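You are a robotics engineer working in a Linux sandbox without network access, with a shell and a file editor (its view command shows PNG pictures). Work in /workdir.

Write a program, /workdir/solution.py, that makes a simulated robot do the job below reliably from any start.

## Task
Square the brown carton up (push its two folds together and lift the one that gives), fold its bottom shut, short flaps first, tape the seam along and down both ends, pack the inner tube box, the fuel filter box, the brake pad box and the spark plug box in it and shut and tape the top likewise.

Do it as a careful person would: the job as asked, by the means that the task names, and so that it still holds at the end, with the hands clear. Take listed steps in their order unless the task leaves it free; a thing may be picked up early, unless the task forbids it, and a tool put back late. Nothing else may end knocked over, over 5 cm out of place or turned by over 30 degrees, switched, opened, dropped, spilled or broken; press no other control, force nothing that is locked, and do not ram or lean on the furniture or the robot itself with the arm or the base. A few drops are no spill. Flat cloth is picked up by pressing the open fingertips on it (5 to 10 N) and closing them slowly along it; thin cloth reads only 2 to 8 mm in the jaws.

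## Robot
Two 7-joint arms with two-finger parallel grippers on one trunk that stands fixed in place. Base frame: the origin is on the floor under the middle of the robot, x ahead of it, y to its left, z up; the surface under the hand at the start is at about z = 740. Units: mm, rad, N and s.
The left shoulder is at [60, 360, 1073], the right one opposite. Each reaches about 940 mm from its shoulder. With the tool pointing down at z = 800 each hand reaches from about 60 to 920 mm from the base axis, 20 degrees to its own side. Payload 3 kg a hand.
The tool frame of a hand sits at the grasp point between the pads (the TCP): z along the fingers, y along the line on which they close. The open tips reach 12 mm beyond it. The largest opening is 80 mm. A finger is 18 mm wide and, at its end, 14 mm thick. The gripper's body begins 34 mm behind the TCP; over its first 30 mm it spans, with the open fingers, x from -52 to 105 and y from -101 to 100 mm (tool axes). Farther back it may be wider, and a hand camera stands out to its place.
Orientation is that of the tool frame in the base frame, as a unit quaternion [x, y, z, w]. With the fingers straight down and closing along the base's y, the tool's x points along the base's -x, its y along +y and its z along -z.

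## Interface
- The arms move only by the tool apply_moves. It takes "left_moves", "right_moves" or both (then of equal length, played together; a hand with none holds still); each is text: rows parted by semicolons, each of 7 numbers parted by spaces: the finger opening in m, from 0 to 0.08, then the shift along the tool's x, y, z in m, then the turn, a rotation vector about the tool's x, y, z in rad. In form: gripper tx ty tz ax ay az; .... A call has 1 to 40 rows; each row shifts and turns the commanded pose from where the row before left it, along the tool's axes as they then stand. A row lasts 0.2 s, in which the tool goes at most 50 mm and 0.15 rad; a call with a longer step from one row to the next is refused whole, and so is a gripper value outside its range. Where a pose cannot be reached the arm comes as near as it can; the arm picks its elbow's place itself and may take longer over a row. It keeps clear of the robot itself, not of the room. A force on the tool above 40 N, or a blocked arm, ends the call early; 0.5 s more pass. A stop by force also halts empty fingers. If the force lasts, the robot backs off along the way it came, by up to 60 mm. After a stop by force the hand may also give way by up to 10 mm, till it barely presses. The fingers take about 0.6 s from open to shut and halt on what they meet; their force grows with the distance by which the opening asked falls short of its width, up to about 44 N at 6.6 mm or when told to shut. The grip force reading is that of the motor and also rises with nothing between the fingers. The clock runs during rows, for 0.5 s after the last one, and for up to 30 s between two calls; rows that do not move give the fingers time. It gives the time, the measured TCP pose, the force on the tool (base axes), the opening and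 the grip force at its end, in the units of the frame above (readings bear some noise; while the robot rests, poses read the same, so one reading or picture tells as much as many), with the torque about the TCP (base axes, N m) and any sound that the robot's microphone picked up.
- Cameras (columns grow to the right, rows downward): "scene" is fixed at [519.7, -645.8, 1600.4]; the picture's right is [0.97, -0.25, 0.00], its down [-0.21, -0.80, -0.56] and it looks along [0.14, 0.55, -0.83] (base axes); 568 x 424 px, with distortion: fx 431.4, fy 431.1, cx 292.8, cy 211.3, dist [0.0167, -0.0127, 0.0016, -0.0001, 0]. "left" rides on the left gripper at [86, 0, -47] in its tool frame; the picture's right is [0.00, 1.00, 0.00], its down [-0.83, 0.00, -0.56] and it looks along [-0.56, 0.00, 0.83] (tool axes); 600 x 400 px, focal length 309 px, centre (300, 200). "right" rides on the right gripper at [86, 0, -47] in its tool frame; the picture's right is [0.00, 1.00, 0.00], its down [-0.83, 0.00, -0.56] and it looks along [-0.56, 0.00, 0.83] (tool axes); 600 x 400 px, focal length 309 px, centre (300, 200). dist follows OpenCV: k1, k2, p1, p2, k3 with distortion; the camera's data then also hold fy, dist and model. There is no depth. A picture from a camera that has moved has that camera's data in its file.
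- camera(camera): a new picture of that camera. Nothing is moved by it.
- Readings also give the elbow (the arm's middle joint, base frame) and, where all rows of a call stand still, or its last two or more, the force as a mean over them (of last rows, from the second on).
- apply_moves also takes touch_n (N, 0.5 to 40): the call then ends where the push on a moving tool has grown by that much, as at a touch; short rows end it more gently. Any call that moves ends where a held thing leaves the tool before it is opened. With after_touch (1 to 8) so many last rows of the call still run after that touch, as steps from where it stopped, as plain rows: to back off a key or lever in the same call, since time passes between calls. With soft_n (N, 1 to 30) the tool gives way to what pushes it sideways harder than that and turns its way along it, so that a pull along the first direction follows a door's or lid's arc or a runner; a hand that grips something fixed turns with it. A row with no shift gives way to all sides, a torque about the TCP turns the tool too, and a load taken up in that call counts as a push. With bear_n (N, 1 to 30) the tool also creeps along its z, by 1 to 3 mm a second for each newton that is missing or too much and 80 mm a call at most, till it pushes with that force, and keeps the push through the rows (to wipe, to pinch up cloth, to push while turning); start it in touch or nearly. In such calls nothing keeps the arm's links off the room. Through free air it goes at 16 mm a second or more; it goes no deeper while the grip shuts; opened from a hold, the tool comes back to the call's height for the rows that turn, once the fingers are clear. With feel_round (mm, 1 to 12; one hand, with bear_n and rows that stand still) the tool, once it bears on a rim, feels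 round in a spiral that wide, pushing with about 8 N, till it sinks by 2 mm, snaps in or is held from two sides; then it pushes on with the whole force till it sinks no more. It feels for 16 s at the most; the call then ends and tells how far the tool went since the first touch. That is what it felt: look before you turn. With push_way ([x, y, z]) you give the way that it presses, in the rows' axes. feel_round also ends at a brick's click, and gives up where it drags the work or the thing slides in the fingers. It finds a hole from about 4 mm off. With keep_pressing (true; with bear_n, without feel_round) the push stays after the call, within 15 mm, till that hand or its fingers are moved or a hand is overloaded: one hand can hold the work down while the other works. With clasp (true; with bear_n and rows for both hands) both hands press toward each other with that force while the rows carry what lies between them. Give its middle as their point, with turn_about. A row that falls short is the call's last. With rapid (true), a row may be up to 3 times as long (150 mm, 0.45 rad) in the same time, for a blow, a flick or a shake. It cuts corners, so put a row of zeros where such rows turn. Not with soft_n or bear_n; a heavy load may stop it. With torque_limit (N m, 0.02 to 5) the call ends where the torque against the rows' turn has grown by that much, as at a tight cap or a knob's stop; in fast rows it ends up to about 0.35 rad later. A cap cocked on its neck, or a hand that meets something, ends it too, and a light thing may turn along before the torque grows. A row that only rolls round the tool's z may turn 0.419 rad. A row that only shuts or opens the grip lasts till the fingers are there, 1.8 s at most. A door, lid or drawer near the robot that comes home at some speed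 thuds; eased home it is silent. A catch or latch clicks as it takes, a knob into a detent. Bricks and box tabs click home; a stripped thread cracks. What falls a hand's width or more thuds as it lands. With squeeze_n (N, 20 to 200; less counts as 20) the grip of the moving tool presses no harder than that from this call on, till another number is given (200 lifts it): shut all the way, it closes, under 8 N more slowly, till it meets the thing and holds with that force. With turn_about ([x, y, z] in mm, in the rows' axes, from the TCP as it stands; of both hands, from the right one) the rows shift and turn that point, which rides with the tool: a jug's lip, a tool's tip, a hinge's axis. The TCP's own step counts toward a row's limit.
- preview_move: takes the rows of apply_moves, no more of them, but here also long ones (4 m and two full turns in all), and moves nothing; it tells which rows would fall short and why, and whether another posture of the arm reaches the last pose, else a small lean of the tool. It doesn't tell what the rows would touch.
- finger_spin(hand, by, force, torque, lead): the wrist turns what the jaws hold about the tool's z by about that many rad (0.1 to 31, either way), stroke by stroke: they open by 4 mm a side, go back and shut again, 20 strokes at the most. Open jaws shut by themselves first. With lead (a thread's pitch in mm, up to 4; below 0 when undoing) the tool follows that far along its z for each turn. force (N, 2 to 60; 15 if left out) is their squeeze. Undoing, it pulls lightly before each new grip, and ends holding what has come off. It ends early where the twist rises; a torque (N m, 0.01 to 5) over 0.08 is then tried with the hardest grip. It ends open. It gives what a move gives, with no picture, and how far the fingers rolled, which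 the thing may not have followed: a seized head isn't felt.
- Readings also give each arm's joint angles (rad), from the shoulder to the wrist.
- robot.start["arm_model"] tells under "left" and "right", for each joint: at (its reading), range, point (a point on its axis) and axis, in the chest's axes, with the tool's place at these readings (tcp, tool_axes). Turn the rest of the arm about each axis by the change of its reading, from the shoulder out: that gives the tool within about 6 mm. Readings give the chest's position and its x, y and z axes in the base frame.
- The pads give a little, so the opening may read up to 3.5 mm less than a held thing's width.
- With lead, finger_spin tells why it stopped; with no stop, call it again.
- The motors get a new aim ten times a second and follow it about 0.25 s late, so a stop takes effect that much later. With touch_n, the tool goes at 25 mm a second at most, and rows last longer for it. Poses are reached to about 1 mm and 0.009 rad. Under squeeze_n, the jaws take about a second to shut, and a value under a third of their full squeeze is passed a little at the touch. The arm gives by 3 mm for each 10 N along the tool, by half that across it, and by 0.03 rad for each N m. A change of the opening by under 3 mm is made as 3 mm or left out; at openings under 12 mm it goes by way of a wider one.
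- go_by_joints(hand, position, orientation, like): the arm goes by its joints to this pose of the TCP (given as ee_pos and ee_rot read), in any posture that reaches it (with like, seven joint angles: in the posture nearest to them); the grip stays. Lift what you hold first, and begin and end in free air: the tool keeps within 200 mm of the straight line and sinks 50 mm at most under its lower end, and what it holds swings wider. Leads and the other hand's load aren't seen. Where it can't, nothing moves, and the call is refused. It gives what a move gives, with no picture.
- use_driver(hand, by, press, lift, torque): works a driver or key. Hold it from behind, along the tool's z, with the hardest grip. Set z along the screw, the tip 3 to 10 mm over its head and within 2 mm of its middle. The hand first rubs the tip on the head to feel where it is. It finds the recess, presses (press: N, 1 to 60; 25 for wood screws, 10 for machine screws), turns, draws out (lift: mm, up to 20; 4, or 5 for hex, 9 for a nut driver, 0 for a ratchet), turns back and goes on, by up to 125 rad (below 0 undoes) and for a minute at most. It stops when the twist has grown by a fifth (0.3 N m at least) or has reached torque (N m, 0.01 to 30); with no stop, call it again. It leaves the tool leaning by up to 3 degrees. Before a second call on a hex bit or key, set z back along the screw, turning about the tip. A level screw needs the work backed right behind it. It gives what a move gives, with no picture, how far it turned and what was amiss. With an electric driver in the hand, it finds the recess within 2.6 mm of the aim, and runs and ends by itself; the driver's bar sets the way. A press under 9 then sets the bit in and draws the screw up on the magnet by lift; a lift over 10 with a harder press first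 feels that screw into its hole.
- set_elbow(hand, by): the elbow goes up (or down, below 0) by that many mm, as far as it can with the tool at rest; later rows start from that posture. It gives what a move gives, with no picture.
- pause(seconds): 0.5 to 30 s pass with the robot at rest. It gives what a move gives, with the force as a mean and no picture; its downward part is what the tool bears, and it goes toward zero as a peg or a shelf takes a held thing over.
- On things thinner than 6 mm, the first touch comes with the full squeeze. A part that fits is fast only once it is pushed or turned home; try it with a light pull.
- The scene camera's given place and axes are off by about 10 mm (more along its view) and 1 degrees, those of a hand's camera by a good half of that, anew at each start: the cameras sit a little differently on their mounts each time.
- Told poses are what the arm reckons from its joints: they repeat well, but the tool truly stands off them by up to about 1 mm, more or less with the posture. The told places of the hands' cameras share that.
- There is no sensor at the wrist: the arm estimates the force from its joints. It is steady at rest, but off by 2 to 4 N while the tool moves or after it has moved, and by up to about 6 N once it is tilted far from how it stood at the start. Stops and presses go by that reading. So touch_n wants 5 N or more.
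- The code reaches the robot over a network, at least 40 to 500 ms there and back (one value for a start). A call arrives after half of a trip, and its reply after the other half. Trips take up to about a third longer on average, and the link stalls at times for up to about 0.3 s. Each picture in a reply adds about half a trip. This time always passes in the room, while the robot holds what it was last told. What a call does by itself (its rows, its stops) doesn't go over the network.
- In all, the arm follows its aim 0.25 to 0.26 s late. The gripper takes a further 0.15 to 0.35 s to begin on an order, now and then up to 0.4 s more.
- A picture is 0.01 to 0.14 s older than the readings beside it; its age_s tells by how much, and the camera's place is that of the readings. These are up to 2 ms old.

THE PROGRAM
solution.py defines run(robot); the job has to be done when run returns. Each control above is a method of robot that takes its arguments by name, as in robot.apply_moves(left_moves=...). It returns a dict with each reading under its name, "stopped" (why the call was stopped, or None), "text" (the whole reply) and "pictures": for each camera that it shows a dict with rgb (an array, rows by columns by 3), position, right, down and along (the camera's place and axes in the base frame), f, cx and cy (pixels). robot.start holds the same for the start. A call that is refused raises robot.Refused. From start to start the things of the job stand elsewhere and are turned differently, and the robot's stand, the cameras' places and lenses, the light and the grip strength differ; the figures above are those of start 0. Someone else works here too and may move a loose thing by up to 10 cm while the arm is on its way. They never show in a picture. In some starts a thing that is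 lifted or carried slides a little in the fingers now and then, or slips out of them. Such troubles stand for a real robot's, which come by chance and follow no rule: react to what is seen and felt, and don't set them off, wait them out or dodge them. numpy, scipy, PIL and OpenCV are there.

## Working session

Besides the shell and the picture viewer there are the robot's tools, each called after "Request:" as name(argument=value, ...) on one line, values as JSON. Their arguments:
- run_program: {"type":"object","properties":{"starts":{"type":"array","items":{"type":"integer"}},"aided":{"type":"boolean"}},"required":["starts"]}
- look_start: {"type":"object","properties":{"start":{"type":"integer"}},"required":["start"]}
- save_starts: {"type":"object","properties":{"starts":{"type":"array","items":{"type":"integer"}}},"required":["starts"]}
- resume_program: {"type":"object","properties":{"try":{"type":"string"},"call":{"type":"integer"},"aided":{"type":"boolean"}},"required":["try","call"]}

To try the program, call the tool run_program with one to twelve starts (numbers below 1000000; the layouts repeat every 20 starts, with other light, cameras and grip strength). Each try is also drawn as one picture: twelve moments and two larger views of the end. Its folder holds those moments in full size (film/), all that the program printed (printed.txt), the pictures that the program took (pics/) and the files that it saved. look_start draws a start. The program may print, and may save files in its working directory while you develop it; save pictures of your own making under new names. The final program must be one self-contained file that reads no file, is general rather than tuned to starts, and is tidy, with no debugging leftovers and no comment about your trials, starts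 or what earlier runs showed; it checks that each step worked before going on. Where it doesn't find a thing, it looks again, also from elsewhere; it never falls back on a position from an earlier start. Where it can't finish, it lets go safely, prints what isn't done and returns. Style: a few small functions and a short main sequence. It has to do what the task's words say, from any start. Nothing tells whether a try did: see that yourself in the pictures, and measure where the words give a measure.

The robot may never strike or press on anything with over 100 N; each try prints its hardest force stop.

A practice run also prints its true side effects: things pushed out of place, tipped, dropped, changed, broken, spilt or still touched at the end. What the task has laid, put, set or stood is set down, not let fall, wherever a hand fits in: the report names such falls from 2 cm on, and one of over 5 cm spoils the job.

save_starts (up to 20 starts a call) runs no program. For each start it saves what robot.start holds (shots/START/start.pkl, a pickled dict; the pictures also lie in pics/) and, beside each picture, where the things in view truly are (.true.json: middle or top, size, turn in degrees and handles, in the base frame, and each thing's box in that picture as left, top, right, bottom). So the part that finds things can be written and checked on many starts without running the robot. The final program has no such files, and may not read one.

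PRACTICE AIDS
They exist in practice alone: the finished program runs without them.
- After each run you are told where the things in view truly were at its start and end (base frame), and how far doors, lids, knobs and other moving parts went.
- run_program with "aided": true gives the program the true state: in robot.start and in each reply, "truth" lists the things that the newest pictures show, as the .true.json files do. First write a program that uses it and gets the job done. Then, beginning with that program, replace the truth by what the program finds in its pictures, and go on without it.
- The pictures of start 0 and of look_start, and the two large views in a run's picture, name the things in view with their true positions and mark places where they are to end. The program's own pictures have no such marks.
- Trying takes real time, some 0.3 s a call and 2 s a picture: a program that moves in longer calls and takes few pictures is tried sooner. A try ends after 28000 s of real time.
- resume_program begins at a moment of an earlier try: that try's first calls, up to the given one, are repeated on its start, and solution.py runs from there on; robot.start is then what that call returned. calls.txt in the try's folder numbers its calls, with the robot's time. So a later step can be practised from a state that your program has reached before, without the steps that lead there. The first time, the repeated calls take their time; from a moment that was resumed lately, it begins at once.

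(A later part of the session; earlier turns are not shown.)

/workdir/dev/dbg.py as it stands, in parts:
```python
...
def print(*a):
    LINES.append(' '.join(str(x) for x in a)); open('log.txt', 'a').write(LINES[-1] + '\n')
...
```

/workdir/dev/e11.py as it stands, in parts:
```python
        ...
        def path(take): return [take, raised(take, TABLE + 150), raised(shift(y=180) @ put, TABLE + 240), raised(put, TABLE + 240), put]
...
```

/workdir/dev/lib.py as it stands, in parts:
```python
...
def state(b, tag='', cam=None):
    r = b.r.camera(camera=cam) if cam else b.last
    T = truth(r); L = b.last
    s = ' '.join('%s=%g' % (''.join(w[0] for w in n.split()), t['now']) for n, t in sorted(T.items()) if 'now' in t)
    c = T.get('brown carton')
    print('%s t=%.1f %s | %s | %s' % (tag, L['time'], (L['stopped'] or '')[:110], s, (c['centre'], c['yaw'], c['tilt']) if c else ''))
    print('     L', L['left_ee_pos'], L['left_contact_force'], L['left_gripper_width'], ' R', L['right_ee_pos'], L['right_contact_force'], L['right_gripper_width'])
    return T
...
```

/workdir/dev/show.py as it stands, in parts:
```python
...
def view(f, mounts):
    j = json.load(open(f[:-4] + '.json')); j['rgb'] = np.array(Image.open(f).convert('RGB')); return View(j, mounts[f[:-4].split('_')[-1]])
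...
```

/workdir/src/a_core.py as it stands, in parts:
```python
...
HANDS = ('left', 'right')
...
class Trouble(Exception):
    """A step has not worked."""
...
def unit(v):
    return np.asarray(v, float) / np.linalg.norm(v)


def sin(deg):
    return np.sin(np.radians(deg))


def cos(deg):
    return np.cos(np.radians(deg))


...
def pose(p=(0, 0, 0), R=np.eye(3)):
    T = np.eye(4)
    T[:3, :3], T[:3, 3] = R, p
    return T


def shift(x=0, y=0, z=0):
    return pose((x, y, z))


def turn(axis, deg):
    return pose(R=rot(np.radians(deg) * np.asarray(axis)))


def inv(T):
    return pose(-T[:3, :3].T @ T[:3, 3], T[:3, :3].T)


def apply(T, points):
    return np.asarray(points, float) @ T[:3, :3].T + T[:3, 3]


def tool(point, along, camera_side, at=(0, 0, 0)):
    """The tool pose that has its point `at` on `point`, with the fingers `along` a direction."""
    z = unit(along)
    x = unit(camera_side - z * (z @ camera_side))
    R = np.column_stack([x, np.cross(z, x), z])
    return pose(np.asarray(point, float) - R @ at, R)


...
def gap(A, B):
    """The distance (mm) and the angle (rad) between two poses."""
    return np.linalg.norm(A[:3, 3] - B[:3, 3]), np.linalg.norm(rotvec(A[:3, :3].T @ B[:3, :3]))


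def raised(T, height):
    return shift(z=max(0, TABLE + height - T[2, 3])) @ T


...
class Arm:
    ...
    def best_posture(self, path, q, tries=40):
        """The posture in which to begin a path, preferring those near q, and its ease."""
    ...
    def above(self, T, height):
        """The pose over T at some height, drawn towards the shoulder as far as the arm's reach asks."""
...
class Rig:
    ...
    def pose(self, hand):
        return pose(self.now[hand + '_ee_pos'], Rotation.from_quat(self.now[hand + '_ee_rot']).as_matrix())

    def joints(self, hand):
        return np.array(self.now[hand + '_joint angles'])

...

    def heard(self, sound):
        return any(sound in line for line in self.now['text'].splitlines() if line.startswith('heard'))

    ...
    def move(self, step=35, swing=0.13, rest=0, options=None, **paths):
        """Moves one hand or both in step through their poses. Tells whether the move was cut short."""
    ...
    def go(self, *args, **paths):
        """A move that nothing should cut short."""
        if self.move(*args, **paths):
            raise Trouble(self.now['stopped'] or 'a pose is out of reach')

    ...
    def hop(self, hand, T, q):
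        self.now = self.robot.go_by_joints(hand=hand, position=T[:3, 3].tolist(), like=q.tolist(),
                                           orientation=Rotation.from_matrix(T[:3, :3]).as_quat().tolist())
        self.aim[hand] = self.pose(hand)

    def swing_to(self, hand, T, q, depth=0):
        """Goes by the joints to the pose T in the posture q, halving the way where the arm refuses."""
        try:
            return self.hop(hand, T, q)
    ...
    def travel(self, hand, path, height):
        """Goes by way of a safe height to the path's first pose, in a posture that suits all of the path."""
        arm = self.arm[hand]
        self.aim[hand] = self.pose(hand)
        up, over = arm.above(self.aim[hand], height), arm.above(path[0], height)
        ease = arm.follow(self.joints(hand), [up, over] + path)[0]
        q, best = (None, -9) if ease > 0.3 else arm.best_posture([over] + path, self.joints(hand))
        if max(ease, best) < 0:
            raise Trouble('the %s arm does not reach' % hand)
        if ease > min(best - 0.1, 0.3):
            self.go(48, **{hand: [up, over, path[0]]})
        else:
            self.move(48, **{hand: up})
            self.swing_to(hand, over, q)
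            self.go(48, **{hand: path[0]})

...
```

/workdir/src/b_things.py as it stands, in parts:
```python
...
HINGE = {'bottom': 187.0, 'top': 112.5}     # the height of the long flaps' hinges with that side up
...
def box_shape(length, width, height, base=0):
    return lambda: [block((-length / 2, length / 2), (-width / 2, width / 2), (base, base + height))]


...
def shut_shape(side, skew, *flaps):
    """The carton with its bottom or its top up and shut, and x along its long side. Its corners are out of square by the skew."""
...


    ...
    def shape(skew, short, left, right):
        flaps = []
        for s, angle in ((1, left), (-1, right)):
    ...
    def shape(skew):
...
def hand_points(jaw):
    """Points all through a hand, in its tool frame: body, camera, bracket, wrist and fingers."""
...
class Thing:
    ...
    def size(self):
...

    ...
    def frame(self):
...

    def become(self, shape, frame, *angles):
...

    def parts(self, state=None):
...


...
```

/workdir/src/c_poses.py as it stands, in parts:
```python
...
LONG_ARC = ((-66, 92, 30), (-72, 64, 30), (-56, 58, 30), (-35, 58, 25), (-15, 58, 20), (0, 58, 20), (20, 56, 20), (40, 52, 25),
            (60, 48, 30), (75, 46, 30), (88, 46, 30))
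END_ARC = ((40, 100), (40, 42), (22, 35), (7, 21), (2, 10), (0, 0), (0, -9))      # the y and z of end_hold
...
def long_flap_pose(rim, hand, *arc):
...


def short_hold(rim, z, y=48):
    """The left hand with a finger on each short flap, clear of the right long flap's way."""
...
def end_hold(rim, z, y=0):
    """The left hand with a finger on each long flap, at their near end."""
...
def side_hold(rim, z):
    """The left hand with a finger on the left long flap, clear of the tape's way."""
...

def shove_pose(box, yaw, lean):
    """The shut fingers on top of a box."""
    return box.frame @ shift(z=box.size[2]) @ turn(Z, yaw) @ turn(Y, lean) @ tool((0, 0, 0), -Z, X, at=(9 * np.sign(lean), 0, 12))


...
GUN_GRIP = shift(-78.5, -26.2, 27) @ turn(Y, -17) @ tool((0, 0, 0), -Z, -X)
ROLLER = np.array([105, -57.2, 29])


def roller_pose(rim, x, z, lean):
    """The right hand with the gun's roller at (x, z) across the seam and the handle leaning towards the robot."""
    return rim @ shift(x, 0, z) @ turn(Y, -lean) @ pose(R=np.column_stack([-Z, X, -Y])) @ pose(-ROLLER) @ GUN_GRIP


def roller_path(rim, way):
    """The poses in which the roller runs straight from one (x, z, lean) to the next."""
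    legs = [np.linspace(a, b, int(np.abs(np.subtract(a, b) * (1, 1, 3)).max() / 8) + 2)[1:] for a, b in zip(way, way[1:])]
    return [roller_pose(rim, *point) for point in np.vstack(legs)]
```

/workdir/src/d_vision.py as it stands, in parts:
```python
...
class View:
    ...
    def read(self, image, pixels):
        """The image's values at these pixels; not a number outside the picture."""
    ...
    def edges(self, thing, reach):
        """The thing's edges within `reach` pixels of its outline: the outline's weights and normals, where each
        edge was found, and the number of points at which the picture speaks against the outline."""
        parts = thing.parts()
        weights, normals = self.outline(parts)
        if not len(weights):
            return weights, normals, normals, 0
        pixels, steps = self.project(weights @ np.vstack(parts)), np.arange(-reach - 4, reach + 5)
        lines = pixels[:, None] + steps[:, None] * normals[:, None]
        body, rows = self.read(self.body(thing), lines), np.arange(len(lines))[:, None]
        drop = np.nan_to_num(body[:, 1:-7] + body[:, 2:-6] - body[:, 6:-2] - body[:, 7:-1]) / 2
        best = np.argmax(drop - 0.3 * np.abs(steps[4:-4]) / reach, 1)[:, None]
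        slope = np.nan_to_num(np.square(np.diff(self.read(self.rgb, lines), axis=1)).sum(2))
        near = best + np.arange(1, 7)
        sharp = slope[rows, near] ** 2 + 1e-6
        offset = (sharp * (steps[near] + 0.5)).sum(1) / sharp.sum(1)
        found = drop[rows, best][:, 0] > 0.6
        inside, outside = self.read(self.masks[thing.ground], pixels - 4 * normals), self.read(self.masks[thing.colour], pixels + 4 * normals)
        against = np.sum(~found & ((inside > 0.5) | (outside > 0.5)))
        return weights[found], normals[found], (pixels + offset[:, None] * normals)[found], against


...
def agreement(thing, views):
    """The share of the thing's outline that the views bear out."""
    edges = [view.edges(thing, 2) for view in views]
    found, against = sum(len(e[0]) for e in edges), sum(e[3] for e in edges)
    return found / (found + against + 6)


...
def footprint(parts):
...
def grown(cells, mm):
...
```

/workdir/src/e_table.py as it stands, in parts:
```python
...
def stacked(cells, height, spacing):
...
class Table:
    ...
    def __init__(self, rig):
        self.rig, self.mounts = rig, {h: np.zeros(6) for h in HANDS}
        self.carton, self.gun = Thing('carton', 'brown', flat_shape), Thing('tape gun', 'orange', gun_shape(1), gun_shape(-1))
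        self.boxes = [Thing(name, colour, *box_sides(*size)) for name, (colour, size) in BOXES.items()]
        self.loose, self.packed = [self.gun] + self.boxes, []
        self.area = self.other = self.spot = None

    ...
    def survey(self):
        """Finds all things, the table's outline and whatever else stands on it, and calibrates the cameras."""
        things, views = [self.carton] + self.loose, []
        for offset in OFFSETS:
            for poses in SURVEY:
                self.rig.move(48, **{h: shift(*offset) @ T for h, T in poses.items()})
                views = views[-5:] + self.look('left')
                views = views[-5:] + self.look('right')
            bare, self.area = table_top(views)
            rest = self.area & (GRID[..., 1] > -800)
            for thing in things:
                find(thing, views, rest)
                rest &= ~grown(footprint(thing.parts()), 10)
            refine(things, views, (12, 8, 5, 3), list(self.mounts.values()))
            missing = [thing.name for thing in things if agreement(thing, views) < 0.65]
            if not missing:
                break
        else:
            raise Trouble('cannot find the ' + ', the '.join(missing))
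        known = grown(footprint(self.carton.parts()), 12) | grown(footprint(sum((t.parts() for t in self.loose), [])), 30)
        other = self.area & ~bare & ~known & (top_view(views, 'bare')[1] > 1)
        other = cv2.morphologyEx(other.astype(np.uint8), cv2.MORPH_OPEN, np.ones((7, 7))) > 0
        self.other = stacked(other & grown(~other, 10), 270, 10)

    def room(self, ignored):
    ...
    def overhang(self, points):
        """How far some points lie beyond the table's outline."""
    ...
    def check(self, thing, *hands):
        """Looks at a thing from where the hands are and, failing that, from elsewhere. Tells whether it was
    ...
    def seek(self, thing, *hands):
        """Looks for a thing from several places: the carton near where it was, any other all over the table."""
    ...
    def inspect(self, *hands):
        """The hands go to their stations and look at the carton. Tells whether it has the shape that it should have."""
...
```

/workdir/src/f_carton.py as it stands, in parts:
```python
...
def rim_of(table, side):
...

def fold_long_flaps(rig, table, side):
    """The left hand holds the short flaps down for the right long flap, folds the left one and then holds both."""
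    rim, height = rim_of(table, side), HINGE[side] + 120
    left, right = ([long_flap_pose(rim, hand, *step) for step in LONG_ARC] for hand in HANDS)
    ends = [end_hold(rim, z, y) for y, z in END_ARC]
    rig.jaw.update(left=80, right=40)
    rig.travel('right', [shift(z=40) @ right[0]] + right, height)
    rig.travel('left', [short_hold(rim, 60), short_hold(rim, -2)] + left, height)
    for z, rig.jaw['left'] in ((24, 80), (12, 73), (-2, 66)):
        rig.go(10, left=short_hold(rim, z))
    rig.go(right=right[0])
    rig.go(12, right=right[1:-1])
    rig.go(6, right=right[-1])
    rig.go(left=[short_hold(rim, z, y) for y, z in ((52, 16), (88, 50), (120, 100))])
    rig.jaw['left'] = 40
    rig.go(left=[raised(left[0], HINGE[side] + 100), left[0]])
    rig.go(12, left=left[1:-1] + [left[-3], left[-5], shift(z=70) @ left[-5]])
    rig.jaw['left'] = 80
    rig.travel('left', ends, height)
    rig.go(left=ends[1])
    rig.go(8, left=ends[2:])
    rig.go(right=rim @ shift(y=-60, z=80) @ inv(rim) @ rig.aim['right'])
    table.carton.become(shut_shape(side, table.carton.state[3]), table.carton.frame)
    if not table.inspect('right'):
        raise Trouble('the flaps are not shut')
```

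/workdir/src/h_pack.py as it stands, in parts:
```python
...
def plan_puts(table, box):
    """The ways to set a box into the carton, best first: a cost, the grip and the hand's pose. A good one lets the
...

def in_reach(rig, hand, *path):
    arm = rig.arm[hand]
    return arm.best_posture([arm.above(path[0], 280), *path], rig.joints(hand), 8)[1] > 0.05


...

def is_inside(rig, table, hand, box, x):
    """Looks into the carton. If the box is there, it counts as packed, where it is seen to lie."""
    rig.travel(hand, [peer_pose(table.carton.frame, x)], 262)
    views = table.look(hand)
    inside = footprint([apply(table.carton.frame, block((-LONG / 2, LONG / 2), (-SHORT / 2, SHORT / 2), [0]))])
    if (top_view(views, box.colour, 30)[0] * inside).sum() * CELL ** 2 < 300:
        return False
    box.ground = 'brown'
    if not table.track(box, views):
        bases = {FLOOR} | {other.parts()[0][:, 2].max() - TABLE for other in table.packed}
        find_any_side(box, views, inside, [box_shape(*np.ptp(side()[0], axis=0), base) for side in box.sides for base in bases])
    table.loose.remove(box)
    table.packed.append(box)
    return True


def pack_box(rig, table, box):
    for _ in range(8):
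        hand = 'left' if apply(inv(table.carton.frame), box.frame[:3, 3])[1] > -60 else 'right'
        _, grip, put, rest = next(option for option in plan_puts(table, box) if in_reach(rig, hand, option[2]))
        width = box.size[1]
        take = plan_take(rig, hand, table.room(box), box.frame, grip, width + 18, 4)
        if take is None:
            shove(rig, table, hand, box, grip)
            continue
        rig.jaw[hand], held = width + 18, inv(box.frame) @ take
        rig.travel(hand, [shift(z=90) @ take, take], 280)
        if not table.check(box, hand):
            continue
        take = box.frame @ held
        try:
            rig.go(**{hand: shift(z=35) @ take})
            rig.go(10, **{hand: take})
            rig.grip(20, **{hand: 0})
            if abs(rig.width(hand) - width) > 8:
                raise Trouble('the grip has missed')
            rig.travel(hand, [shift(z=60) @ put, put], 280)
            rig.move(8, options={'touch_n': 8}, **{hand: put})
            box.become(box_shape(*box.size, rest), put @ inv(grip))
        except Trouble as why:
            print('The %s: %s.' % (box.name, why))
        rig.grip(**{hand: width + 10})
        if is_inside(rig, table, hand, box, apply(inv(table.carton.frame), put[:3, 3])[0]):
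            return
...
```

```bash
cd /workdir; cat runs/077_start1/log.txt | cut -c1-200
```

```text
  #13 t=22 see carton False 0.63 was [ 690.3 -214.5   31.6] is [ 690.3 -214.5   31.6] true [ 675.  -188.5  -59. ] lw=2
  #21 t=38 see carton True 0.99 was [ 690.3 -214.5   31.6] is [ 690.2 -214.2   31.6] true [ 675.  -188.5  -59. ] lw=2
  #25 t=44 see carton False 0.62 was [ 690.2 -214.2   31.6] is [ 690.2 -214.2   31.6] true [ 675.  -188.5  -59. ] lw=2
  #33 t=60 see carton True 0.99 was [ 690.2 -214.2   31.6] is [ 690.1 -214.3   31.5] true [ 675.  -188.5  -59. ] lw=2
  #37 t=66 see carton True 0.60 was [ 690.1 -214.3   31.5] is [ 689.3 -214.    31.4] true [ 675.  -188.5  -59. ] lw=2
  #49 t=96 see carton True 0.89 was [ 550.  -201.2    0. ] is [ 552.3 -207.6    1.2   24.9] true None lw=66
== square_up  done at call 49 t=96
  #67 t=138 see carton True 0.88 was [ 550.  -201.2   20. ] is [ 550.3 -202.7   23.     4.3    3.6  -23.    -4.9] true [ 550.5 -202.  -157. ] ftf=2 lw=86
== flip stand done at call 67 t=138
  #76 t=154 see carton True 0.86 was [ 550.3 -202.7   23. ] is [ 551.6 -201.4   23.     4.    -0.   -53.6  -55.7] true [ 550.5 -202.5 -157. ] bbf=-55 fbf=-55 lw=85
== spread_flaps bottom done at call 76 t=154
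  #85 t=170 see carton True 0.89 was [ 551.6 -201.4   23. ] is [ 551.5 -202.1   23.2    1.9   54.6  -54.2  -55.6] true [ 552. -203. -157.] bbf=-55 fbf=-55 lbf=60 lw=87 rbf=59
== crease_short_flaps bottom done at call 85 t=170
  #102 t=206 see carton True 0.93 was [ 551.5 -202.1   23.2] is [ 556.6 -187.8   27. ] true [ 559.5 -190.5 -154. ] bbf=90 btf=2 fbf=90 lbf=90 lw=87 rbf=90
== fold_long_flaps bottom done at call 102 t=206
  #104 t=211 see tape True 0.77 was [ 688.7 -499.2   29.9] is [ 689.1 -500.2   30.1] true [ 661. -525.   30.   29.    0.] 
== take_gun  done at call 108 t=216
   #111 t=225 heard: rip
  #111 (111, -34, 6) tw 1.2 piv 0.1 c[-39.2  -7.6  27.8] w22.4 [8.  0.9 0.5] 89 2 90 0 [ 4.9 72.5]  rip 
   #112 t=229 heard: rip, snap, rip
  #112 (50, 11, 0) tw -0.8 piv -0.2 c[-38.2  -8.3  28.5] w22.0 [2.3 2.2 0.1] 90 2 90 0 [ 5.4 73.4]  rip, snap, rip wh72
   #115 t=240 heard: rip, rip, rip, rip
  #115 (-90, 10, 54) tw -0.4 piv -0.5 c[-38.   -8.5  28.3] w21.8 [3.1 2.  8.4] 90 90 0 [ 5.8 74.3]  rip, rip, rip, rip 
  #116 (-125, -8, 54) tw -0.8 piv -0.2 c[-37.8  -8.7  28.6] w22.0 [ 2.8  1.5 -0.6] 90 90 0 [ 5.8 74.3]  
   #117 t=244 heard: rip
  #117 (-113, -36, 54) tw -1.0 piv -0.0 c[-37.7  -8.8  28. ] w22.0 [-2.8  2.3  0.8] 90 1 90 1 [ 6.7 73.8]  rip 
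  #118 (-113, -60, 54) tw -1.0 piv -0.0 c[-37.7  -9.5  27.8] w22.0 [-1.3  2.   1.2] 90 1 90 1 [ 6.7 73.8]  
   #119 t=247 heard: snap
  #119 (-113, -60, 38) tw -1.2 piv -0.4 c[-37.9  -8.8  28. ] w22.0 [-4.   2.6  1.9] 90 90 1 [ 6.7 73.8]  snap 
  #120 (-70, 80, 10) tw -1.2 piv -0.3 c[-38.3  -8.6  28.9] w22.0 [2.4 2.5 0.9] 90 90 1 [ 7.6 73.3]  
== tape_seam bottom done at call 121 t=256
== put_gun_back  done at call 126 t=265
  #134 t=279 see carton True 0.93 was [ 556.6 -187.8   27. ] is [ 559.4 -186.2   28.4] true [ 559.5 -186.  -153. ] bbf=90 fbf=90 ftf=2 lbf=90 lw=87 rbf=90
  #150 t=316 see carton True 0.97 was [ 550.  -201.2    0. ] is [ 549.8 -201.8    0.9   -2.4] true [ 551.  -204.5  -90. ] bbf=90 fbf=90 lw=87 rbf=90
== flip tip done at call 150 t=316
  #168 t=351 see carton True 0.98 was [ 550.  -201.2   20. ] is [ 549.1 -199.    18.7   -2.8    0.7   -3.2   -3.8] true [ 549. -199.   18.] bbf=90 fbf=90 lw=88 rbf=90
== flip right done at call 168 t=351
  #177 t=368 see carton True 0.95 was [ 549.1 -199.    18.7] is [ 548.6 -200.1   18.4   -2.8    0.6  -53.1  -52.5] true [ 549.  -200.5   19. ] bbf=90 btf=-55 fbf=90 ftf=-56 lbf=90 lw=88
== spread_flaps top done at call 177 t=368
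  #179 t=374 see inner True 0.96 was [681.   72.7 -15.9] is [683.   72.2 -16.2] true [682.  72. 164.  22.   0.] 
  #187 t=389 see inner True 0.92 was [ 549.4 -224.1   18.4] is [ 550.  -231.5   15.8] true [ 549. -233. -164.   29.    0.] 
== pack_box inner tube box done at call 187 t=389
  #189 t=393 see fuel True 0.94 was [776.1 185.3  28.1] is [777.8 185.6  27.3] true [777. 184.  27.  20.   0.] 
   #194 t=405 stopped in row 8 (left hand): the force on the tool changed by as much as was asked; the commanded pose now lies on the row's line, as far along as the tool got
  #197 t=408 see fuel True 0.83 was [ 518.8 -181.5   18.4] is [ 511.1 -181.8   18.7] true [ 511. -183.   19.   27.    5.] 
== pack_box fuel filter box done at call 197 t=408
  #199 t=414 see brake True 0.95 was [547.3 165.1  -4.4] is [546.6 163.6  -4.5] true [548. 164.  -5.  11.   0.] 
  #207 t=433 see brake True 0.73 was [ 544.2 -224.7   18.4] is [ 558.4 -224.5   17.6] true [ 547. -229. -162.   62.    0.] 
== pack_box brake pad box done at call 207 t=433
  #211 t=441 see spark True 0.94 was [487.8  73.5  82.7] is [489.5  72.   82.7] true [489.  73.  83.  13.   0.] 
  #221 t=461 see spark True 0.63 was [ 532.2 -173.9   18.4] is [ 531.4 -160.7   12.3] true [ 533. -173. -160.   58.    5.] 
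== pack_box spark plug box done at call 221 t=461
  #225 t=466 see carton True 0.97 was [ 548.6 -200.1   18.4] is [ 547.7 -201.8   17.7   -2.6    0.5  -53.3  -54.4] true [ 548. -202.   18.] bbf=90 btf=-55 fbf=90 ftf=-56 lw=88 rbf=90
  #236 t=485 see carton True 0.96 was [ 547.7 -201.8   17.7] is [ 546.1 -201.2   19.6   -1.5   70.9  -54.1  -53.5] true [ 546.5 -201.5   19. ] bbf=90 btf=-55 fbf=90 ftf=-56 lbf=90 ltf=58 lw=88 rtf=59
== crease_short_flaps top done at call 236 t=485
  #255 t=524 see carton True 0.94 was [ 546.1 -201.2   19.6] is [ 547.8 -196.3   21.1] true [ 545.5 -198.5   21. ] bbf=90 btf=90 fbf=90 ftf=90 lbf=90 ltf=90 lw=88 rbf=90 rtf=90
== fold_long_flaps top done at call 255 t=524
  #257 t=528 see tape True 0.77 was [ 689.1 -500.2   30.1] is [ 688.1 -501.5   30.2] true [ 660. -527.   30.   29.    0.] 
== take_gun  done at call 261 t=534
   #264 t=543 heard: rip, snap, rip
  #264 (111, -34, 6) tw 0.1 piv 0.1 c[-40.   -8.6  28.8] w22.0 [ 7.7  3.7 -0.4] 90 90 90 [-6.  75.6]  rip, snap, rip hh77
   #265 t=546 heard: rip, rip
  #265 (50, 11, 0) tw -0.6 piv -0.5 c[-39.4  -8.8  29. ] w22.0 [4.1 3.1 3.3] 90 90 90 [-6.3 74.6]  rip, rip wh72
   #268 t=558 heard: rip, rip, rip, rip
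  #268 (-90, 10, 54) tw -0.4 piv -0.2 c[-39.4  -8.5  29.4] w21.8 [3.8 3.1 7.1] 90 90 90 [-6.3 74.6]  rip, rip, rip, rip 
   #269 t=560 heard: rip
  #269 (-125, -8, 54) tw -0.6 piv 0.0 c[-39.3  -8.8  29.2] w22.0 [ 4.7  2.4 -1.5] 90 90 90 [-6.3 74.6]  rip 
   #270 t=562 heard: rip
  #270 (-113, -36, 54) tw -1.0 piv 0.2 c[-39.5  -8.9  28.8] w22.0 [-4.9  2.4  1.7] 90 90 90 [-5.  75.2]  rip 
   #271 t=563 heard: snap, rip
  #271 (-113, -60, 54) tw -1.3 piv -0.0 c[-38.4  -9.2  29.3] w22.0 [-6.4  3.1  1.4] 90 90 90 [-5.  75.2]  snap, rip 
   #272 t=565 heard: snap
  #272 (-113, -60, 38) tw -1.9 piv 0.3 c[-39.2  -9.8  28.9] w22.0 [-8.4  2.9  4.8] 90 90 90 [-2.8 75.4]  snap 
  #273 (-70, 80, 10) tw -1.4 piv -0.1 c[-39.3  -9.3  29.3] w22.0 [1.8 2.1 0.2] 90 90 90 [-2.8 75.4]  
== tape_seam top done at call 274 t=573
== put_gun_back  done at call 279 t=584
  #289 t=604 see carton True 0.96 was [ 547.8 -196.3   21.1] is [ 548.1 -196.3   22.5] true [ 549.  -196.5   22. ] btf=90 fbf=90 ftf=90 lbf=90 ltf=90 lw=87 rbf=90 rtf=90
end t=605 btf=90 fbf=90 ftf=90 ltf=90 lw=87 rtf=90
```

```bash
cd /workdir; cat runs/079_start1/log.txt | cut -c1-160; tail -5 solution.py | cut -c1-600; ls runs/079_start1 runs/077_start17; tail -12 runs/077_start17/log.txt | cut -c1-250; echo; tail -32 runs/077_start4/log.txt | cut -c1-200; cat dev/t4.py; ls start0 start0/pics
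```

```text
(np.float64(0.6831640496947609), np.float64(0.0055107780548373075))
   #1 t=542 heard: rip
  #1 (118, -58, 6) tw -0.3  w22.0 [4.3 0. ]   rip
  #3 (111, -58, 6) tw -0.0  w22.0 [8.7 0.8]  
  #5 (111, -54, 6) tw 0.1 p w22.0 [ 7.7 -0.2]  
  #7 (111, -50, 6) tw -0.1  w22.2 [ 6.6 -1.2]  
  #9 (111, -46, 6) tw 0.1 p w22.2 [ 6.3 -0.3]  
  #11 (111, -42, 6) tw 0.0 p w22.2 [8.  1.1]  
   #13 t=547 heard: rip
  #13 (111, -38, 6) tw 0.2 p w22.2 [6.7 1.4]   rip
  #15 (111, -34, 6) tw -0.0  w22.2 [ 6.4 -0.6]  
   #17 t=550 heard: rip
  #17 (111, -2, 6) tw 0.4 p w22.2 [5.5 1.3]   rip
  #19 (111, 18, 4) tw -0.5  w22.0 [ 1.8 -0.3]  
  #21 (100, 18, 0) tw -0.4  w22.0 [1.5 0. ]  
  #23 (88, 8, 0) tw -0.5  w22.0 [2.6 9.5]  
   #25 t=555 heard: rip
  #25 (50, 8, 0) tw -0.7  w22.0 [4.7 8.1]   rip
   #3 t=562 heard: rip, rip
  #3 (10, 8, 0) tw -0.6  w22.0 [ 3.1 10.5]   rip, rip
   #5 t=567 heard: rip, rip, rip
  #5 (-90, 9, 54) tw -1.0  w22.0 [2.9 6.1]   rip, rip, rip
   #7 t=568 heard: rip
  #7 (-104, 9, 54) tw -0.8  w22.0 [4.9 6.8]   rip
  #9 (-120, 9, 54) tw -1.1  w22.0 [ 1.8 -0.1]  
  #11 (-130, 0, 54) tw -0.5  w22.0 [ 2.  -1.3]  
  #13 (-130, -10, 54) tw -0.2  w22.0 [3.1 0.1]  
   #15 t=573 heard: rip
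  #15 (-113, -14, 54) tw -1.3  w22.0 [-6.4  0.8]   rip
   #17 t=574 heard: rip
  #17 (-113, -36, 54) tw -2.0  w22.0 [-6.6  2. ]   rip
  #19 (-113, -42, 54) tw -1.4  w22.0 [-4.9  1.9]  
  #21 (-113, -48, 54) tw -1.5  w22.0 [-5.   0.8]  
   #23 t=576 heard: snap, rip
  #23 (-113, -54, 54) tw -2.1  w22.0 [-4.4  0. ]   snap, rip
  #25 (-113, -60, 54) tw -1.7  w22.0 [-5.1  3. ]  
   #27 t=579 heard: snap
  #27 (-113, -60, 38) tw -1.9  w22.2 [-10.1   6.1]   snap
  #29 (-130, -55, 42) tw -1.7  w22.0 [ 1.4 -1.4]  
  #31 (-130, 25, 50) tw -1.7  w22.0 [ 0.9 -0.5]  
  #33 (-70, 80, 10) tw -1.3  w22.0 [1.8 0.7]  
    _r(robot); LINES.clear(); rig, table = restore(robot, BLOB, shut_shape('top', 2)); rim = rim_of(table, 'top'); rig.aim['right'] = roller_pose(rim, 50, 8, 0)
    rig.go(left=[end_hold(rim, 35), end_hold(rim, 70, 110), rim @ shift(y=50) @ inv(rim) @ side_hold(rim, 42), side_hold(rim, 12)]); rig.go(5, left=side_hold(rim, -8))
    way = [(50, 8, 0), (10, 8, 0), (-90, 9, 54), (-104, 9, 54), (-120, 9, 54), (-130, 0, 54), (-130, -10, 54), (-113, -14, 54), (-113, -36, 54), (-113, -42, 54), (-113, -48, 54), (-113, -54, 54), (-113, -60, 54), (-113, -60, 38), (-130, -55, 42), (-130, 25, 50), (-70, 80, 10)]
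    for a, b in zip(way, way[1:]): roll(rig, rim, a, b)
    builtins.print('\n'.join(l for l in LINES if 'heard' not in l))
runs/077_start17:
calls.txt
film
film.png
log.txt
pics
printed.txt
snap_109.pkl
snap_19.pkl
snap_35.pkl
snap_51.pkl
snap_62.pkl
snap_71.pkl
snap_90.pkl
snap_96.pkl
solution.py

runs/079_start1:
calls.txt
film
film.png
log.txt
pics
printed.txt
solution.py
  #103 (-90, 10, 54) tw 0.6 piv 0.1 c[-37.4  -8.8  28.9] w22.2 [ 2.9 -1.4  3.2] 90 90 0 [ 2.2 73.9]  rip, rip, rip, rip 
  #104 (-125, -8, 54) tw -1.8 piv 0.0 c[-36.4  -9.8  29.1] w22.1 [ 1.5 -1.2 -2.7] 90 90 0 [ 2.2 73.9]  
   #105 t=244 heard: rip
  #105 (-113, -36, 54) tw -1.9 piv -0.5 c[-35.7 -10.1  29.6] w22.2 [-2.7 -1.6 -1.4] 90 90 1 [ 4.4 73.9]  rip 
  #106 (-113, -60, 54) tw -2.3 piv -0.7 c[-36.4 -10.4  29.5] w22.2 [-1.7 -1.3 -1.8] 90 90 1 [ 4.4 73.9]  
   #107 t=249 heard: snap
  #107 (-113, -60, 38) tw -2.3 piv -0.4 c[-36.2 -10.5  29.3] w22.4 [-5.9 -0.8 -0.9] 90 90 1 [ 4.4 73.9]  snap 
  #108 (-70, 80, 10) tw -1.8 piv -0.6 c[-36.3 -10.1  30.2] w22.1 [-0.5 -0.9 -4. ] 90 90 1 [ 4.4 73.9]  
== tape_seam bottom done at call 109 t=259
   #110 t=263 heard: thud / stopped in row 16 (right hand): the held thing left the tool; the commanded pose is now the measured one
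Not done: stopped in row 16 (right hand): the held thing left the tool; the commanded pose is now the measured one.
end t=264 bbf=90 fbf=90 ftf=2 lbf=90 lw=88 rbf=90

  #181 t=382 see brake True 0.95 was [501.5  89.1 -36.3] is [500.9  89.6 -36. ] true [500.  89. 144.  11.   0.] 
  #189 t=397 see brake True 0.85 was [ 546.9 -227.5   18.3] is [ 549.5 -232.5   18. ] true [ 549. -232. -163.   62.    0.] 
== pack_box brake pad box done at call 189 t=397
  #193 t=405 see spark True 0.93 was [480.9 -20.4  87.3] is [480.8 -20.3  87.5] true [480. -20.  87.  13.   0.] 
  #203 t=424 see spark True 0.77 was [ 533.4 -177.2   18.3] is [ 543.2 -174.    18.3] true [ 541. -174. -161.   57.    6.] 
== pack_box spark plug box done at call 203 t=424
  #207 t=429 see carton True 0.96 was [ 551.4 -202.9   18.3] is [ 551.6 -207.5   17.6   -3.5    1.   -52.3  -53.4] true [ 550.5 -207.    18. ] bbf=90 btf=-56 fbf=90 ftf=-56 lw=87 rbf=90
  #218 t=451 see carton True 0.97 was [ 551.6 -207.5   17.6] is [ 552.4 -205.9   19.6   -1.4   58.   -52.6  -54.2] true [ 551. -206.   20.] bbf=90 btf=-56 fbf=90 ftf=-56 ltf=58 lw=87 rbf=90 rtf=59
== crease_short_flaps top done at call 218 t=451
  #237 t=493 see carton True 0.95 was [ 552.4 -205.9   19.6] is [ 551.3 -204.    20.5] true [ 550.5 -205.    20. ] bbf=90 btf=90 fbf=90 ftf=90 ltf=90 lw=87 rbf=90 rtf=90
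== fold_long_flaps top done at call 237 t=493
  #239 t=498 see tape True 0.83 was [ 803.4 -555.2   -5.8] is [ 803.5 -557.6   -5.4] true [ 765. -562.   -6.   29.    0.] 
== take_gun  done at call 243 t=505
   #246 t=513 heard: rip, snap, rip
  #246 (111, -34, 6) tw 0.6 piv -0.5 c[-37.5  -7.8  30.5] w22.2 [ 5.   1.2 -2.4] 90 90 [-4.3 75.2]  rip, snap, rip hh75
   #247 t=517 heard: rip
  #247 (50, 11, 0) tw 15.9 piv -0.3 c[-40.7   3.6  30. ] w28.2 [5.7 0.7 4.4] 90 90 [-4.3 75.2]  rip wh70 hh79
   #250 t=528 heard: rip, rip, rip
  #250 (-90, 10, 54) tw 3.5 piv 0.0 c[-29.7  -5.8  31.7] w23.4 [1.2 1.2 4.7] 90 90 [-72.3  76.1]  rip, rip, rip 
   #251 t=530 heard: rip
  #251 (-125, -8, 54) tw 9.0 piv -0.6 c[-31.5  -0.8  31.6] w25.2 [1.4 4.2 8.2] 90 90 [-72.3  76.1]  rip 
   #252 t=532 heard: rip
  #252 (-113, -36, 54) tw 17.6 piv -1.3 c[-36.5   6.   31.8] w29.1 [0.6 2.1 7.5] 90 90 [-72.3  76.1]  rip 
  #253 (-113, -60, 54) tw 24.8 piv -1.6 c[-40.3  12.2  32.2] w33.0 [-0.3  1.9  9.6] 90 90 [-72.3  76.1]  
   #254 t=536 heard: rip, rip
  #254 (-113, -60, 38) tw 30.3 piv -1.0 c[-43.2  15.6  31.3] w36.3 [-0.1  4.3 12.1] 90 90 [-72.3  76.1]  rip, rip 
  #255 (-70, 80, 10) tw -0.3 piv -3.3 c[-19.8  -8.4  36.1] w21.9 [ 0.8  3.  -1.9] 90 90 [-72.3  76.1]  
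== tape_seam top done at call 256 t=544
   #257 t=549 heard: snap
== put_gun_back  done at call 261 t=556
  #271 t=577 see carton True 0.97 was [ 551.3 -204.    20.5] is [ 488.6 -227.7   19.9] true [ 486. -229.   20.] btf=90 fbf=90 ftf=90 ltf=90 lw=87 rbf=90 rtf=90
end t=578 btf=90 fbf=90 ftf=90 ltf=90 lw=87 rtf=90
__name__ = 'x'; exec(open('/workdir/dev/t1.py').read())
import os
class FakeRig:
    def __init__(s, pics): s.pics = list(pics); s.robot = s; s.arm = ARM
    def move(s, *a, **k): pass
    def camera(s, camera): return {'pictures': {camera: s.pics.pop(0)}}
    def joints(s, h): return Q0[h]
def tables():
    out = {}
    for f in sorted(glob.glob('/workdir/runs/0[56][50]_*/survey.pkl')):
        n = int(f.split('start')[1][:2]) - 20; c = '/workdir/dev/table%d.pkl' % n
        t = Table(FakeRig(pickle.load(open(f, 'rb'))['pics']))
        if os.path.exists(c):
            st, t.area, t.other = pickle.load(open(c, 'rb'))
            for th, s in zip([t.carton] + t.loose, st): th.state = s
        else:
            t.survey(); pickle.dump(([th.state for th in [t.carton] + t.loose], t.area, t.other), open(c, 'wb'))
        out[n] = t
    return out
def sketch(t, extra=(), scale=1.4):
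    im = np.zeros((*GRID.shape[:2], 3), np.uint8); im[t.area] = (70, 60, 20)
    def pts(P, col):
        c = np.clip(np.round((P[:, :2] - GRID[0, 0, :2]) / CELL).astype(int), 0, np.array(t.area.shape) - 1); im[tuple(c.T)] = col
    pts(t.other, (255, 255, 255)); im[footprint(t.carton.parts())] = (60, 100, 140)
    for P, col in extra: pts(P, col)
    for th, col in zip(t.loose, ((0, 128, 255), (255, 80, 0), (0, 200, 0), (0, 0, 255), (0, 255, 255))): im[footprint(th.parts())] = col
    return cv2.resize(im[::-1, ::-1][20:190, 30:270], None, fx=scale, fy=scale, interpolation=cv2.INTER_NEAREST)
start0:
pics

start0/pics:
000_left.json
000_left.png
000_right.json
000_right.png
000_scene.json
000_scene.png
```

View /workdir/start0/pics/000_scene.png

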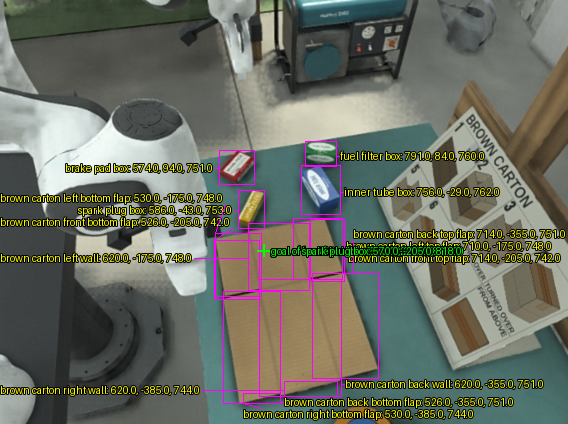

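```bash
cd /workdir; git mv 2>/dev/null; mv src/g_tape.py src/h_tape.py; mv src/h_pack.py src/i_pack.py; mv src/i_main.py src/j_main.py
cat > src/g_take.py <<'EOF'


# ---------------------------------------------------------------- taking things
# A way is a path of the hand in a thing's frame that begins with the grip.

def in_reach(rig, hand, *path):
    arm = rig.arm[hand]
    return arm.best_posture([arm.above(path[0], 280), *path], rig.joints(hand), 8)[1] > 0.05


def plan_take(rig, hand, room, frame, ways, jaw, margin):
    """The way to take a thing at this frame that has the most room and is in reach, or None."""
    frees = [room(apply(frame @ way[0], hand_points(jaw))) for way in ways]
    for k in np.argsort(np.negative(frees), kind='stable'):
        if frees[k] > margin and in_reach(rig, hand, *(frame @ T for T in ways[k])):
            return ways[k]


def plan_shove(rig, table, hand, thing, ways, jaw):
    """The hand's pose on a thing and the shortest slide to where the thing can be taken."""
    room, fist = table.room(thing), hand_points(0)
    body = stacked(footprint(thing.parts()), 10, 10)
    least = min(room(body), 6) - 2
    for slide in (mm * np.array([cos(a), sin(a), 0]) for mm in range(20, 201, 15) for a in range(0, 360, 20)):
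        if table.overhang(thing.frame[None, :3, 3] + slide + 50 * unit(slide)) > 0 \
                or min(room(body + s * slide) for s in np.linspace(0.1, 1, 7)) < least \
                or plan_take(rig, hand, room, pose(slide) @ thing.frame, ways, jaw, 14) is None:
            continue
        presses = [shove_pose(thing, yaw, lean) for lean in (0, 25, -25) for yaw in range(0, 360, 20)]
        frees = [min(12, *(room(apply(press, fist) + s * slide) for s in (0, 0.5, 1))) for press in presses]
        for k in np.argsort(np.negative(frees), kind='stable'):
            if in_reach(rig, hand, presses[k], pose(slide) @ presses[k]):
                return presses[k], slide
    raise Trouble('there is no room to take the ' + thing.name)


def shove(rig, table, hand, thing, ways, jaw):
    """The fingertips press on a thing and slide it to where the hand can take it."""
    press, slide = plan_shove(rig, table, hand, thing, ways, jaw)
    rig.jaw[hand] = 0
    rig.travel(hand, [shift(z=90) @ press, press, pose(slide) @ press], 280)
    if table.check(thing, hand):
        rig.go(**{hand: shift(z=15) @ press})
        rig.go(5, **{hand: press})
        rig.move(8, 0.03, 2, {'bear_n': 12 if thing is table.gun else 6}, **{hand: [press] * 4 + [pose(slide) @ press]})
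        rig.go(**{hand: shift(z=90) @ rig.aim[hand]})
        thing.state[:2] += slide[:2]
        table.check(thing, hand)


def grasp(rig, table, hand, thing, ways, width, squeeze):
    """One attempt to grip a thing, which is that wide between the fingers. Gives the way that was chosen if it has worked."""
    jaw = max(width + 18, 44)
    way = plan_take(rig, hand, table.room(thing), thing.frame, ways, jaw, 4)
    if way is None:
        return shove(rig, table, hand, thing, ways, jaw)
    rig.jaw[hand] = jaw
    rig.travel(hand, [shift(z=100) @ thing.frame @ way[0]] + [thing.frame @ T for T in way], 280)
    if table.check(thing, hand):
        take = thing.frame @ way[0]
        rig.go(**{hand: shift(z=35) @ take})
        if not rig.move(10, options={'touch_n': 10}, **{hand: take}):
            rig.grip(squeeze, **{hand: 0})
            if abs(rig.width(hand) - width) < 6:
                return way
        rig.grip(**{hand: jaw})
        rig.move(**{hand: shift(z=100) @ take})
        table.check(thing, hand)
EOF
cat > src/h_tape.py <<'EOF'


# ---------------------------------------------------------------- taping

def turn_gun_over(rig, table):
    """The gun is lifted by its handle's end, so that it hangs, and is laid down at its home the other way over."""
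    gun = table.gun
    ways = [[hang_pose(-1, camera, *point) for point in GUN_UP] for camera in (X, -X)]
    way = grasp(rig, table, 'right', gun, ways, HANDLE, 20)
    if way:
        down = [table.home @ hang_pose(1, -X if way is ways[0] else X, *point) for point in GUN_DOWN]
        rig.go(20, right=[gun.frame @ T for T in way[1:]])
        rig.travel('right', down, 0)
        rig.go(15, 0.08, right=down[1:])
        lay_gun_down(rig, table)


def lay_gun_down(rig, table):
    rig.grip(right=60)
    rig.move(right=shift(z=100) @ rig.aim['right'])
    table.gun.become(table.gun.sides[0], table.home)
    table.check(table.gun, 'right')


def take_gun(rig, table):
    gun = table.gun
    for _ in range(8):
        if gun.shape is not gun.sides[0]:
            turn_gun_over(rig, table)
        elif grasp(rig, table, 'right', gun, [[GUN_GRIP]], HANDLE, 200):
            return rig.go(15, right=shift(z=80) @ rig.aim['right'])
    raise Trouble('cannot pick the tape gun up')


def bring_gun_home(rig, table):
    """The gun is laid back where it was taken from. If it has left the fingers, it is first found and picked up."""
    gun, grip, lost = table.gun, table.home @ GUN_GRIP, not rig.holds('right')
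    for _ in range(6):
        try:
            if lost:
                rig.grip(right=60)
                table.seek(gun, *HANDS)
            if not rig.holds('right'):
                mm, rad = gap(gun.frame, table.home)
                if gun.shape is gun.sides[0] and mm < 25 and rad < 0.2:
                    return
                take_gun(rig, table)
            rig.travel('right', [shift(z=90) @ grip, grip], 300)
            rig.go(right=shift(z=25) @ grip)
            rig.move(6, options={'touch_n': 10}, right=shift(z=1) @ grip)
            lay_gun_down(rig, table)
            lost = False
        except Trouble as why:
            print('The tape gun: %s.' % why)
            lost = not rig.holds('right')
    raise Trouble('cannot put the tape gun back')


def roll(rig, rim, *way):
    """The roller runs along a way of (x, z, lean). Tells whether tape was heard coming off the roll."""
    rig.go(50, right=roller_path(rim, way))
    if abs(rig.width('right') - HANDLE) > 4:
        raise Trouble('the gun has turned in the fingers')
    return rig.heard('rip')


def lay_tape(rig, rim, *way):
    if not roll(rig, rim, *way) or rig.heard('snap'):
        raise Trouble('the tape has not been laid in one piece')


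def press_on_end(rig, rim, xs, away, first, last, lean):
    """The roller runs on an end wall from one height to another, ever nearer until the tape takes. Gives its x."""
    for x in xs:
        if roll(rig, rim, (away, first, lean), (x, first, lean), (x, last, lean)):
            return x
        roll(rig, rim, (x, last, lean), (away, last, lean), (away, first, lean))
    raise Trouble('the tape does not take on an end of the carton')


def tape_seam(rig, table, side):
    """The gun runs up the far end, along the seam and down the near end, where its blade cuts. The left hand
    holds the flaps shut, first ahead of it and then beside it."""
    rim = rim_of(table, side)
    ways = [roller_pose(rim, *point) for point in ((135, -LEG, 6), (100, 18, 0), (0, 8, 0), (-130, 0, 54), (-112, -LEG, 54), (-125, -LEG, 38))]
    rig.travel('right', ways, HINGE[side] + 200)
    x = press_on_end(rig, rim, (111, 106, 101), 135, -LEG, -30, 6)
    lay_tape(rig, rim, (x, -30, 6), (x, -2, 6), (x, 18, 4), (x - 11, 18, 0), (x - 23, 8, 0), (50, 8, 0))
    rig.go(left=[end_hold(rim, 35), end_hold(rim, 70, 110), rim @ shift(y=50) @ inv(rim) @ side_hold(rim, 42), side_hold(rim, 12)])
    rig.go(5, left=side_hold(rim, -8))
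    lay_tape(rig, rim, (50, 8, 0), (10, 8, 0), (-90, 9, 54))
    roll(rig, rim, (-90, 9, 54), (-120, 9, 54), (-130, 0, 54), (-130, -12, 54))
    x = press_on_end(rig, rim, (-113, -108, -103), -130, -12, -34, 54)
    roll(rig, rim, (x, -34, 54), (x, -LEG, 54))
    roll(rig, rim, (x, -LEG, 54), (x, -LEG, 38))
    roll(rig, rim, (x, -LEG, 38), (-130, 5 - LEG, 42), (-130, 25, 50), (-70, 80, 10))
EOF
python3 - <<'EOF'
import re
def sub(f, a, b):
    s = open(f).read(); assert s.count(a) == 1, (f, a, s.count(a)); open(f, 'w').write(s.replace(a, b))
s = open('src/i_pack.py').read()
i, j = s.index('def in_reach'), s.index('def is_inside')
s = s[:i] + s[j:]
s = s[:s.index('def pack_box')] + '''def pack_box(rig, table, box):
    for _ in range(8):
        hand = 'left' if apply(inv(table.carton.frame), box.frame[:3, 3])[1] > -60 else 'right'
        _, grip, put, rest = next(option for option in plan_puts(table, box) if in_reach(rig, hand, option[2]))
        width = box.size[1]
        if not grasp(rig, table, hand, box, [[turn(Z, end) @ grip] for end in (0, 180)], width, 20):
            continue
        try:
            rig.travel(hand, [shift(z=60) @ put, put], 280)
            rig.move(8, options={'touch_n': 8}, **{hand: put})
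            box.become(box_shape(*box.size, rest), put @ inv(grip))
        except Trouble as why:
            print('The %s: %s.' % (box.name, why))
        rig.grip(**{hand: width + 10})
        if is_inside(rig, table, hand, box, apply(inv(table.carton.frame), put[:3, 3])[0]):
            return
        table.seek(box, *HANDS)
        table.inspect(*HANDS)
    raise Trouble('cannot pack the ' + box.name)
'''
open('src/i_pack.py', 'w').write(s)

sub('src/c_poses.py', '''def shove_pose(box, yaw, lean):
    """The shut fingers on top of a box."""
    return box.frame @ shift(z=box.size[2]) @ turn(Z, yaw) @ turn(Y, lean) @ tool((0, 0, 0), -Z, X, at=(9 * np.sign(lean), 0, 12))''',
'''def shove_pose(thing, yaw, lean):
    """The shut fingers on top of a thing."""
    top = thing.frame @ shift(z=np.vstack(thing.shape())[:, 2].max())
    return top @ turn(Z, yaw) @ turn(Y, lean) @ tool((0, 0, 0), -Z, X, at=(9 * np.sign(lean), 0, 12))''')
sub('src/c_poses.py', '''ROLLER = np.array([105, -57.2, 29])
''', '''ROLLER = np.array([105, -57.2, 29])
HANDLE = 22.0       # its width between the fingers
LEG = 52.0          # how far the tape runs down the ends

# The way of the handle's end (x, z, the fingers' tilt) when the gun is lifted till it hangs, and when it is laid down again.
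GUN_UP = ((-171, 28, 0), (-171, 330, 25), (-171, 330, 0))
GUN_DOWN = ((20, 330, 0), (20, 330, 25), *((116 - 287 * cos(a) + 28 * sin(a), 287 * sin(a) + 28 * cos(a), 0.4 * a) for a in (65, 50, 35, 20, 8, 0)))


def hang_pose(face, camera_side, x, z, tilt):
    return tool((x, -26.5 * face, z), X * sin(tilt) - Z * cos(tilt), camera_side)
''')
sub('src/a_core.py', '''    def heard(self, sound):''', '''    def holds(self, hand):
        return self.jaw[hand] == 0 and self.width(hand) > 10

    def heard(self, sound):''')
sub('src/a_core.py', '''        self.aim[hand] = self.pose(hand)

    def swing_to''', '''        self.aim[hand] = self.pose(hand)
        if self.now['stopped']:
            raise Trouble(self.now['stopped'])

    def swing_to''')
sub('src/a_core.py', '''            self.move(48, **{hand: up})
''', '''            if self.move(48, **{hand: up}) and self.now['stopped']:
                raise Trouble(self.now['stopped'])
''')
sub('src/d_vision.py', '''    edges = [view.edges(thing, 2) for view in views]
''', '''    middle = np.vstack(thing.parts()).mean(0)
    edges = [view.edges(thing, int(np.clip(3 * view.f / np.linalg.norm(view.told[:3, 3] - middle), 2, 5))) for view in views]
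''')
sub('src/d_vision.py', '''        inside, outside = self.read(self.masks[thing.ground], pixels - 4 * normals), self.read(self.masks[thing.colour], pixels + 4 * normals)
''', '''        inside = self.read(self.masks[thing.ground], pixels - (reach + 2) * normals)
        outside = self.read(self.masks[thing.colour], pixels + (reach + 2) * normals)
''')
sub('src/e_table.py', "self.area = self.other = self.spot = None", "self.area = self.other = self.spot = self.home = None")
sub('src/e_table.py', "        self.other = stacked(other & grown(~other, 10), 270, 10)\n", "        self.other, self.home = stacked(other & grown(~other, 10), 270, 10), self.gun.frame\n")
s = open('src/f_carton.py').read()
s = s[:s.index('def fold_long_flaps')] + '''def fold_long_flaps(rig, table, side):
    """The left hand holds the short flaps down for the right long flap, which the right hand then keeps shut, and folds the left one."""
    rim, height = rim_of(table, side), HINGE[side] + 120
    left, right = ([long_flap_pose(rim, hand, *step) for step in LONG_ARC] for hand in HANDS)
    rig.jaw.update(left=80, right=40)
    rig.travel('right', [shift(z=40) @ right[0]] + right, height)
    rig.travel('left', [short_hold(rim, 60), short_hold(rim, -2)] + left, height)
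    for z, rig.jaw['left'] in ((24, 80), (12, 73), (-2, 66)):
        rig.go(10, left=short_hold(rim, z))
    rig.go(right=right[0])
    rig.go(12, right=right[1:-1])
    rig.go(6, right=right[-1])
    rig.go(left=[short_hold(rim, z, y) for y, z in ((52, 16), (88, 50), (120, 100))])
    rig.jaw['left'] = 40
    rig.go(left=[raised(left[0], HINGE[side] + 100), left[0]])
    rig.go(12, left=left[1:-1] + [left[-3], left[-5], shift(z=70) @ left[-5]])


def refold_right_flap(rig, table, side):
    right = [long_flap_pose(rim_of(table, side), 'right', *step) for step in LONG_ARC[4:]]
    rig.jaw['right'] = 40
    rig.travel('right', [shift(z=40) @ right[0]] + right, HINGE[side] + 120)
    rig.go(12, right=right[:-1])
    rig.go(6, right=right[-1])


def hold_shut(rig, table, side):
    """The left hand takes over from the right one and holds both long flaps down."""
    rim = rim_of(table, side)
    ends = [end_hold(rim, z, y) for y, z in END_ARC]
    rig.jaw['left'] = 80
    rig.travel('left', ends, HINGE[side] + 120)
    rig.go(left=ends[1])
    rig.go(8, left=ends[2:])
    rig.go(right=rim @ shift(y=-60, z=80) @ inv(rim) @ rig.aim['right'])
    table.carton.become(shut_shape(side, table.carton.state[3] if table.carton.state[3:].size else 0), table.carton.frame)
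    if not table.inspect('right'):
        raise Trouble('the flaps are not shut')
'''
open('src/f_carton.py', 'w').write(s)
EOF
sed -n 1,200p src/j_main.py | head -5
```

```text
# ---------------------------------------------------------------- the job

def shut_and_tape(rig, table, side):
```

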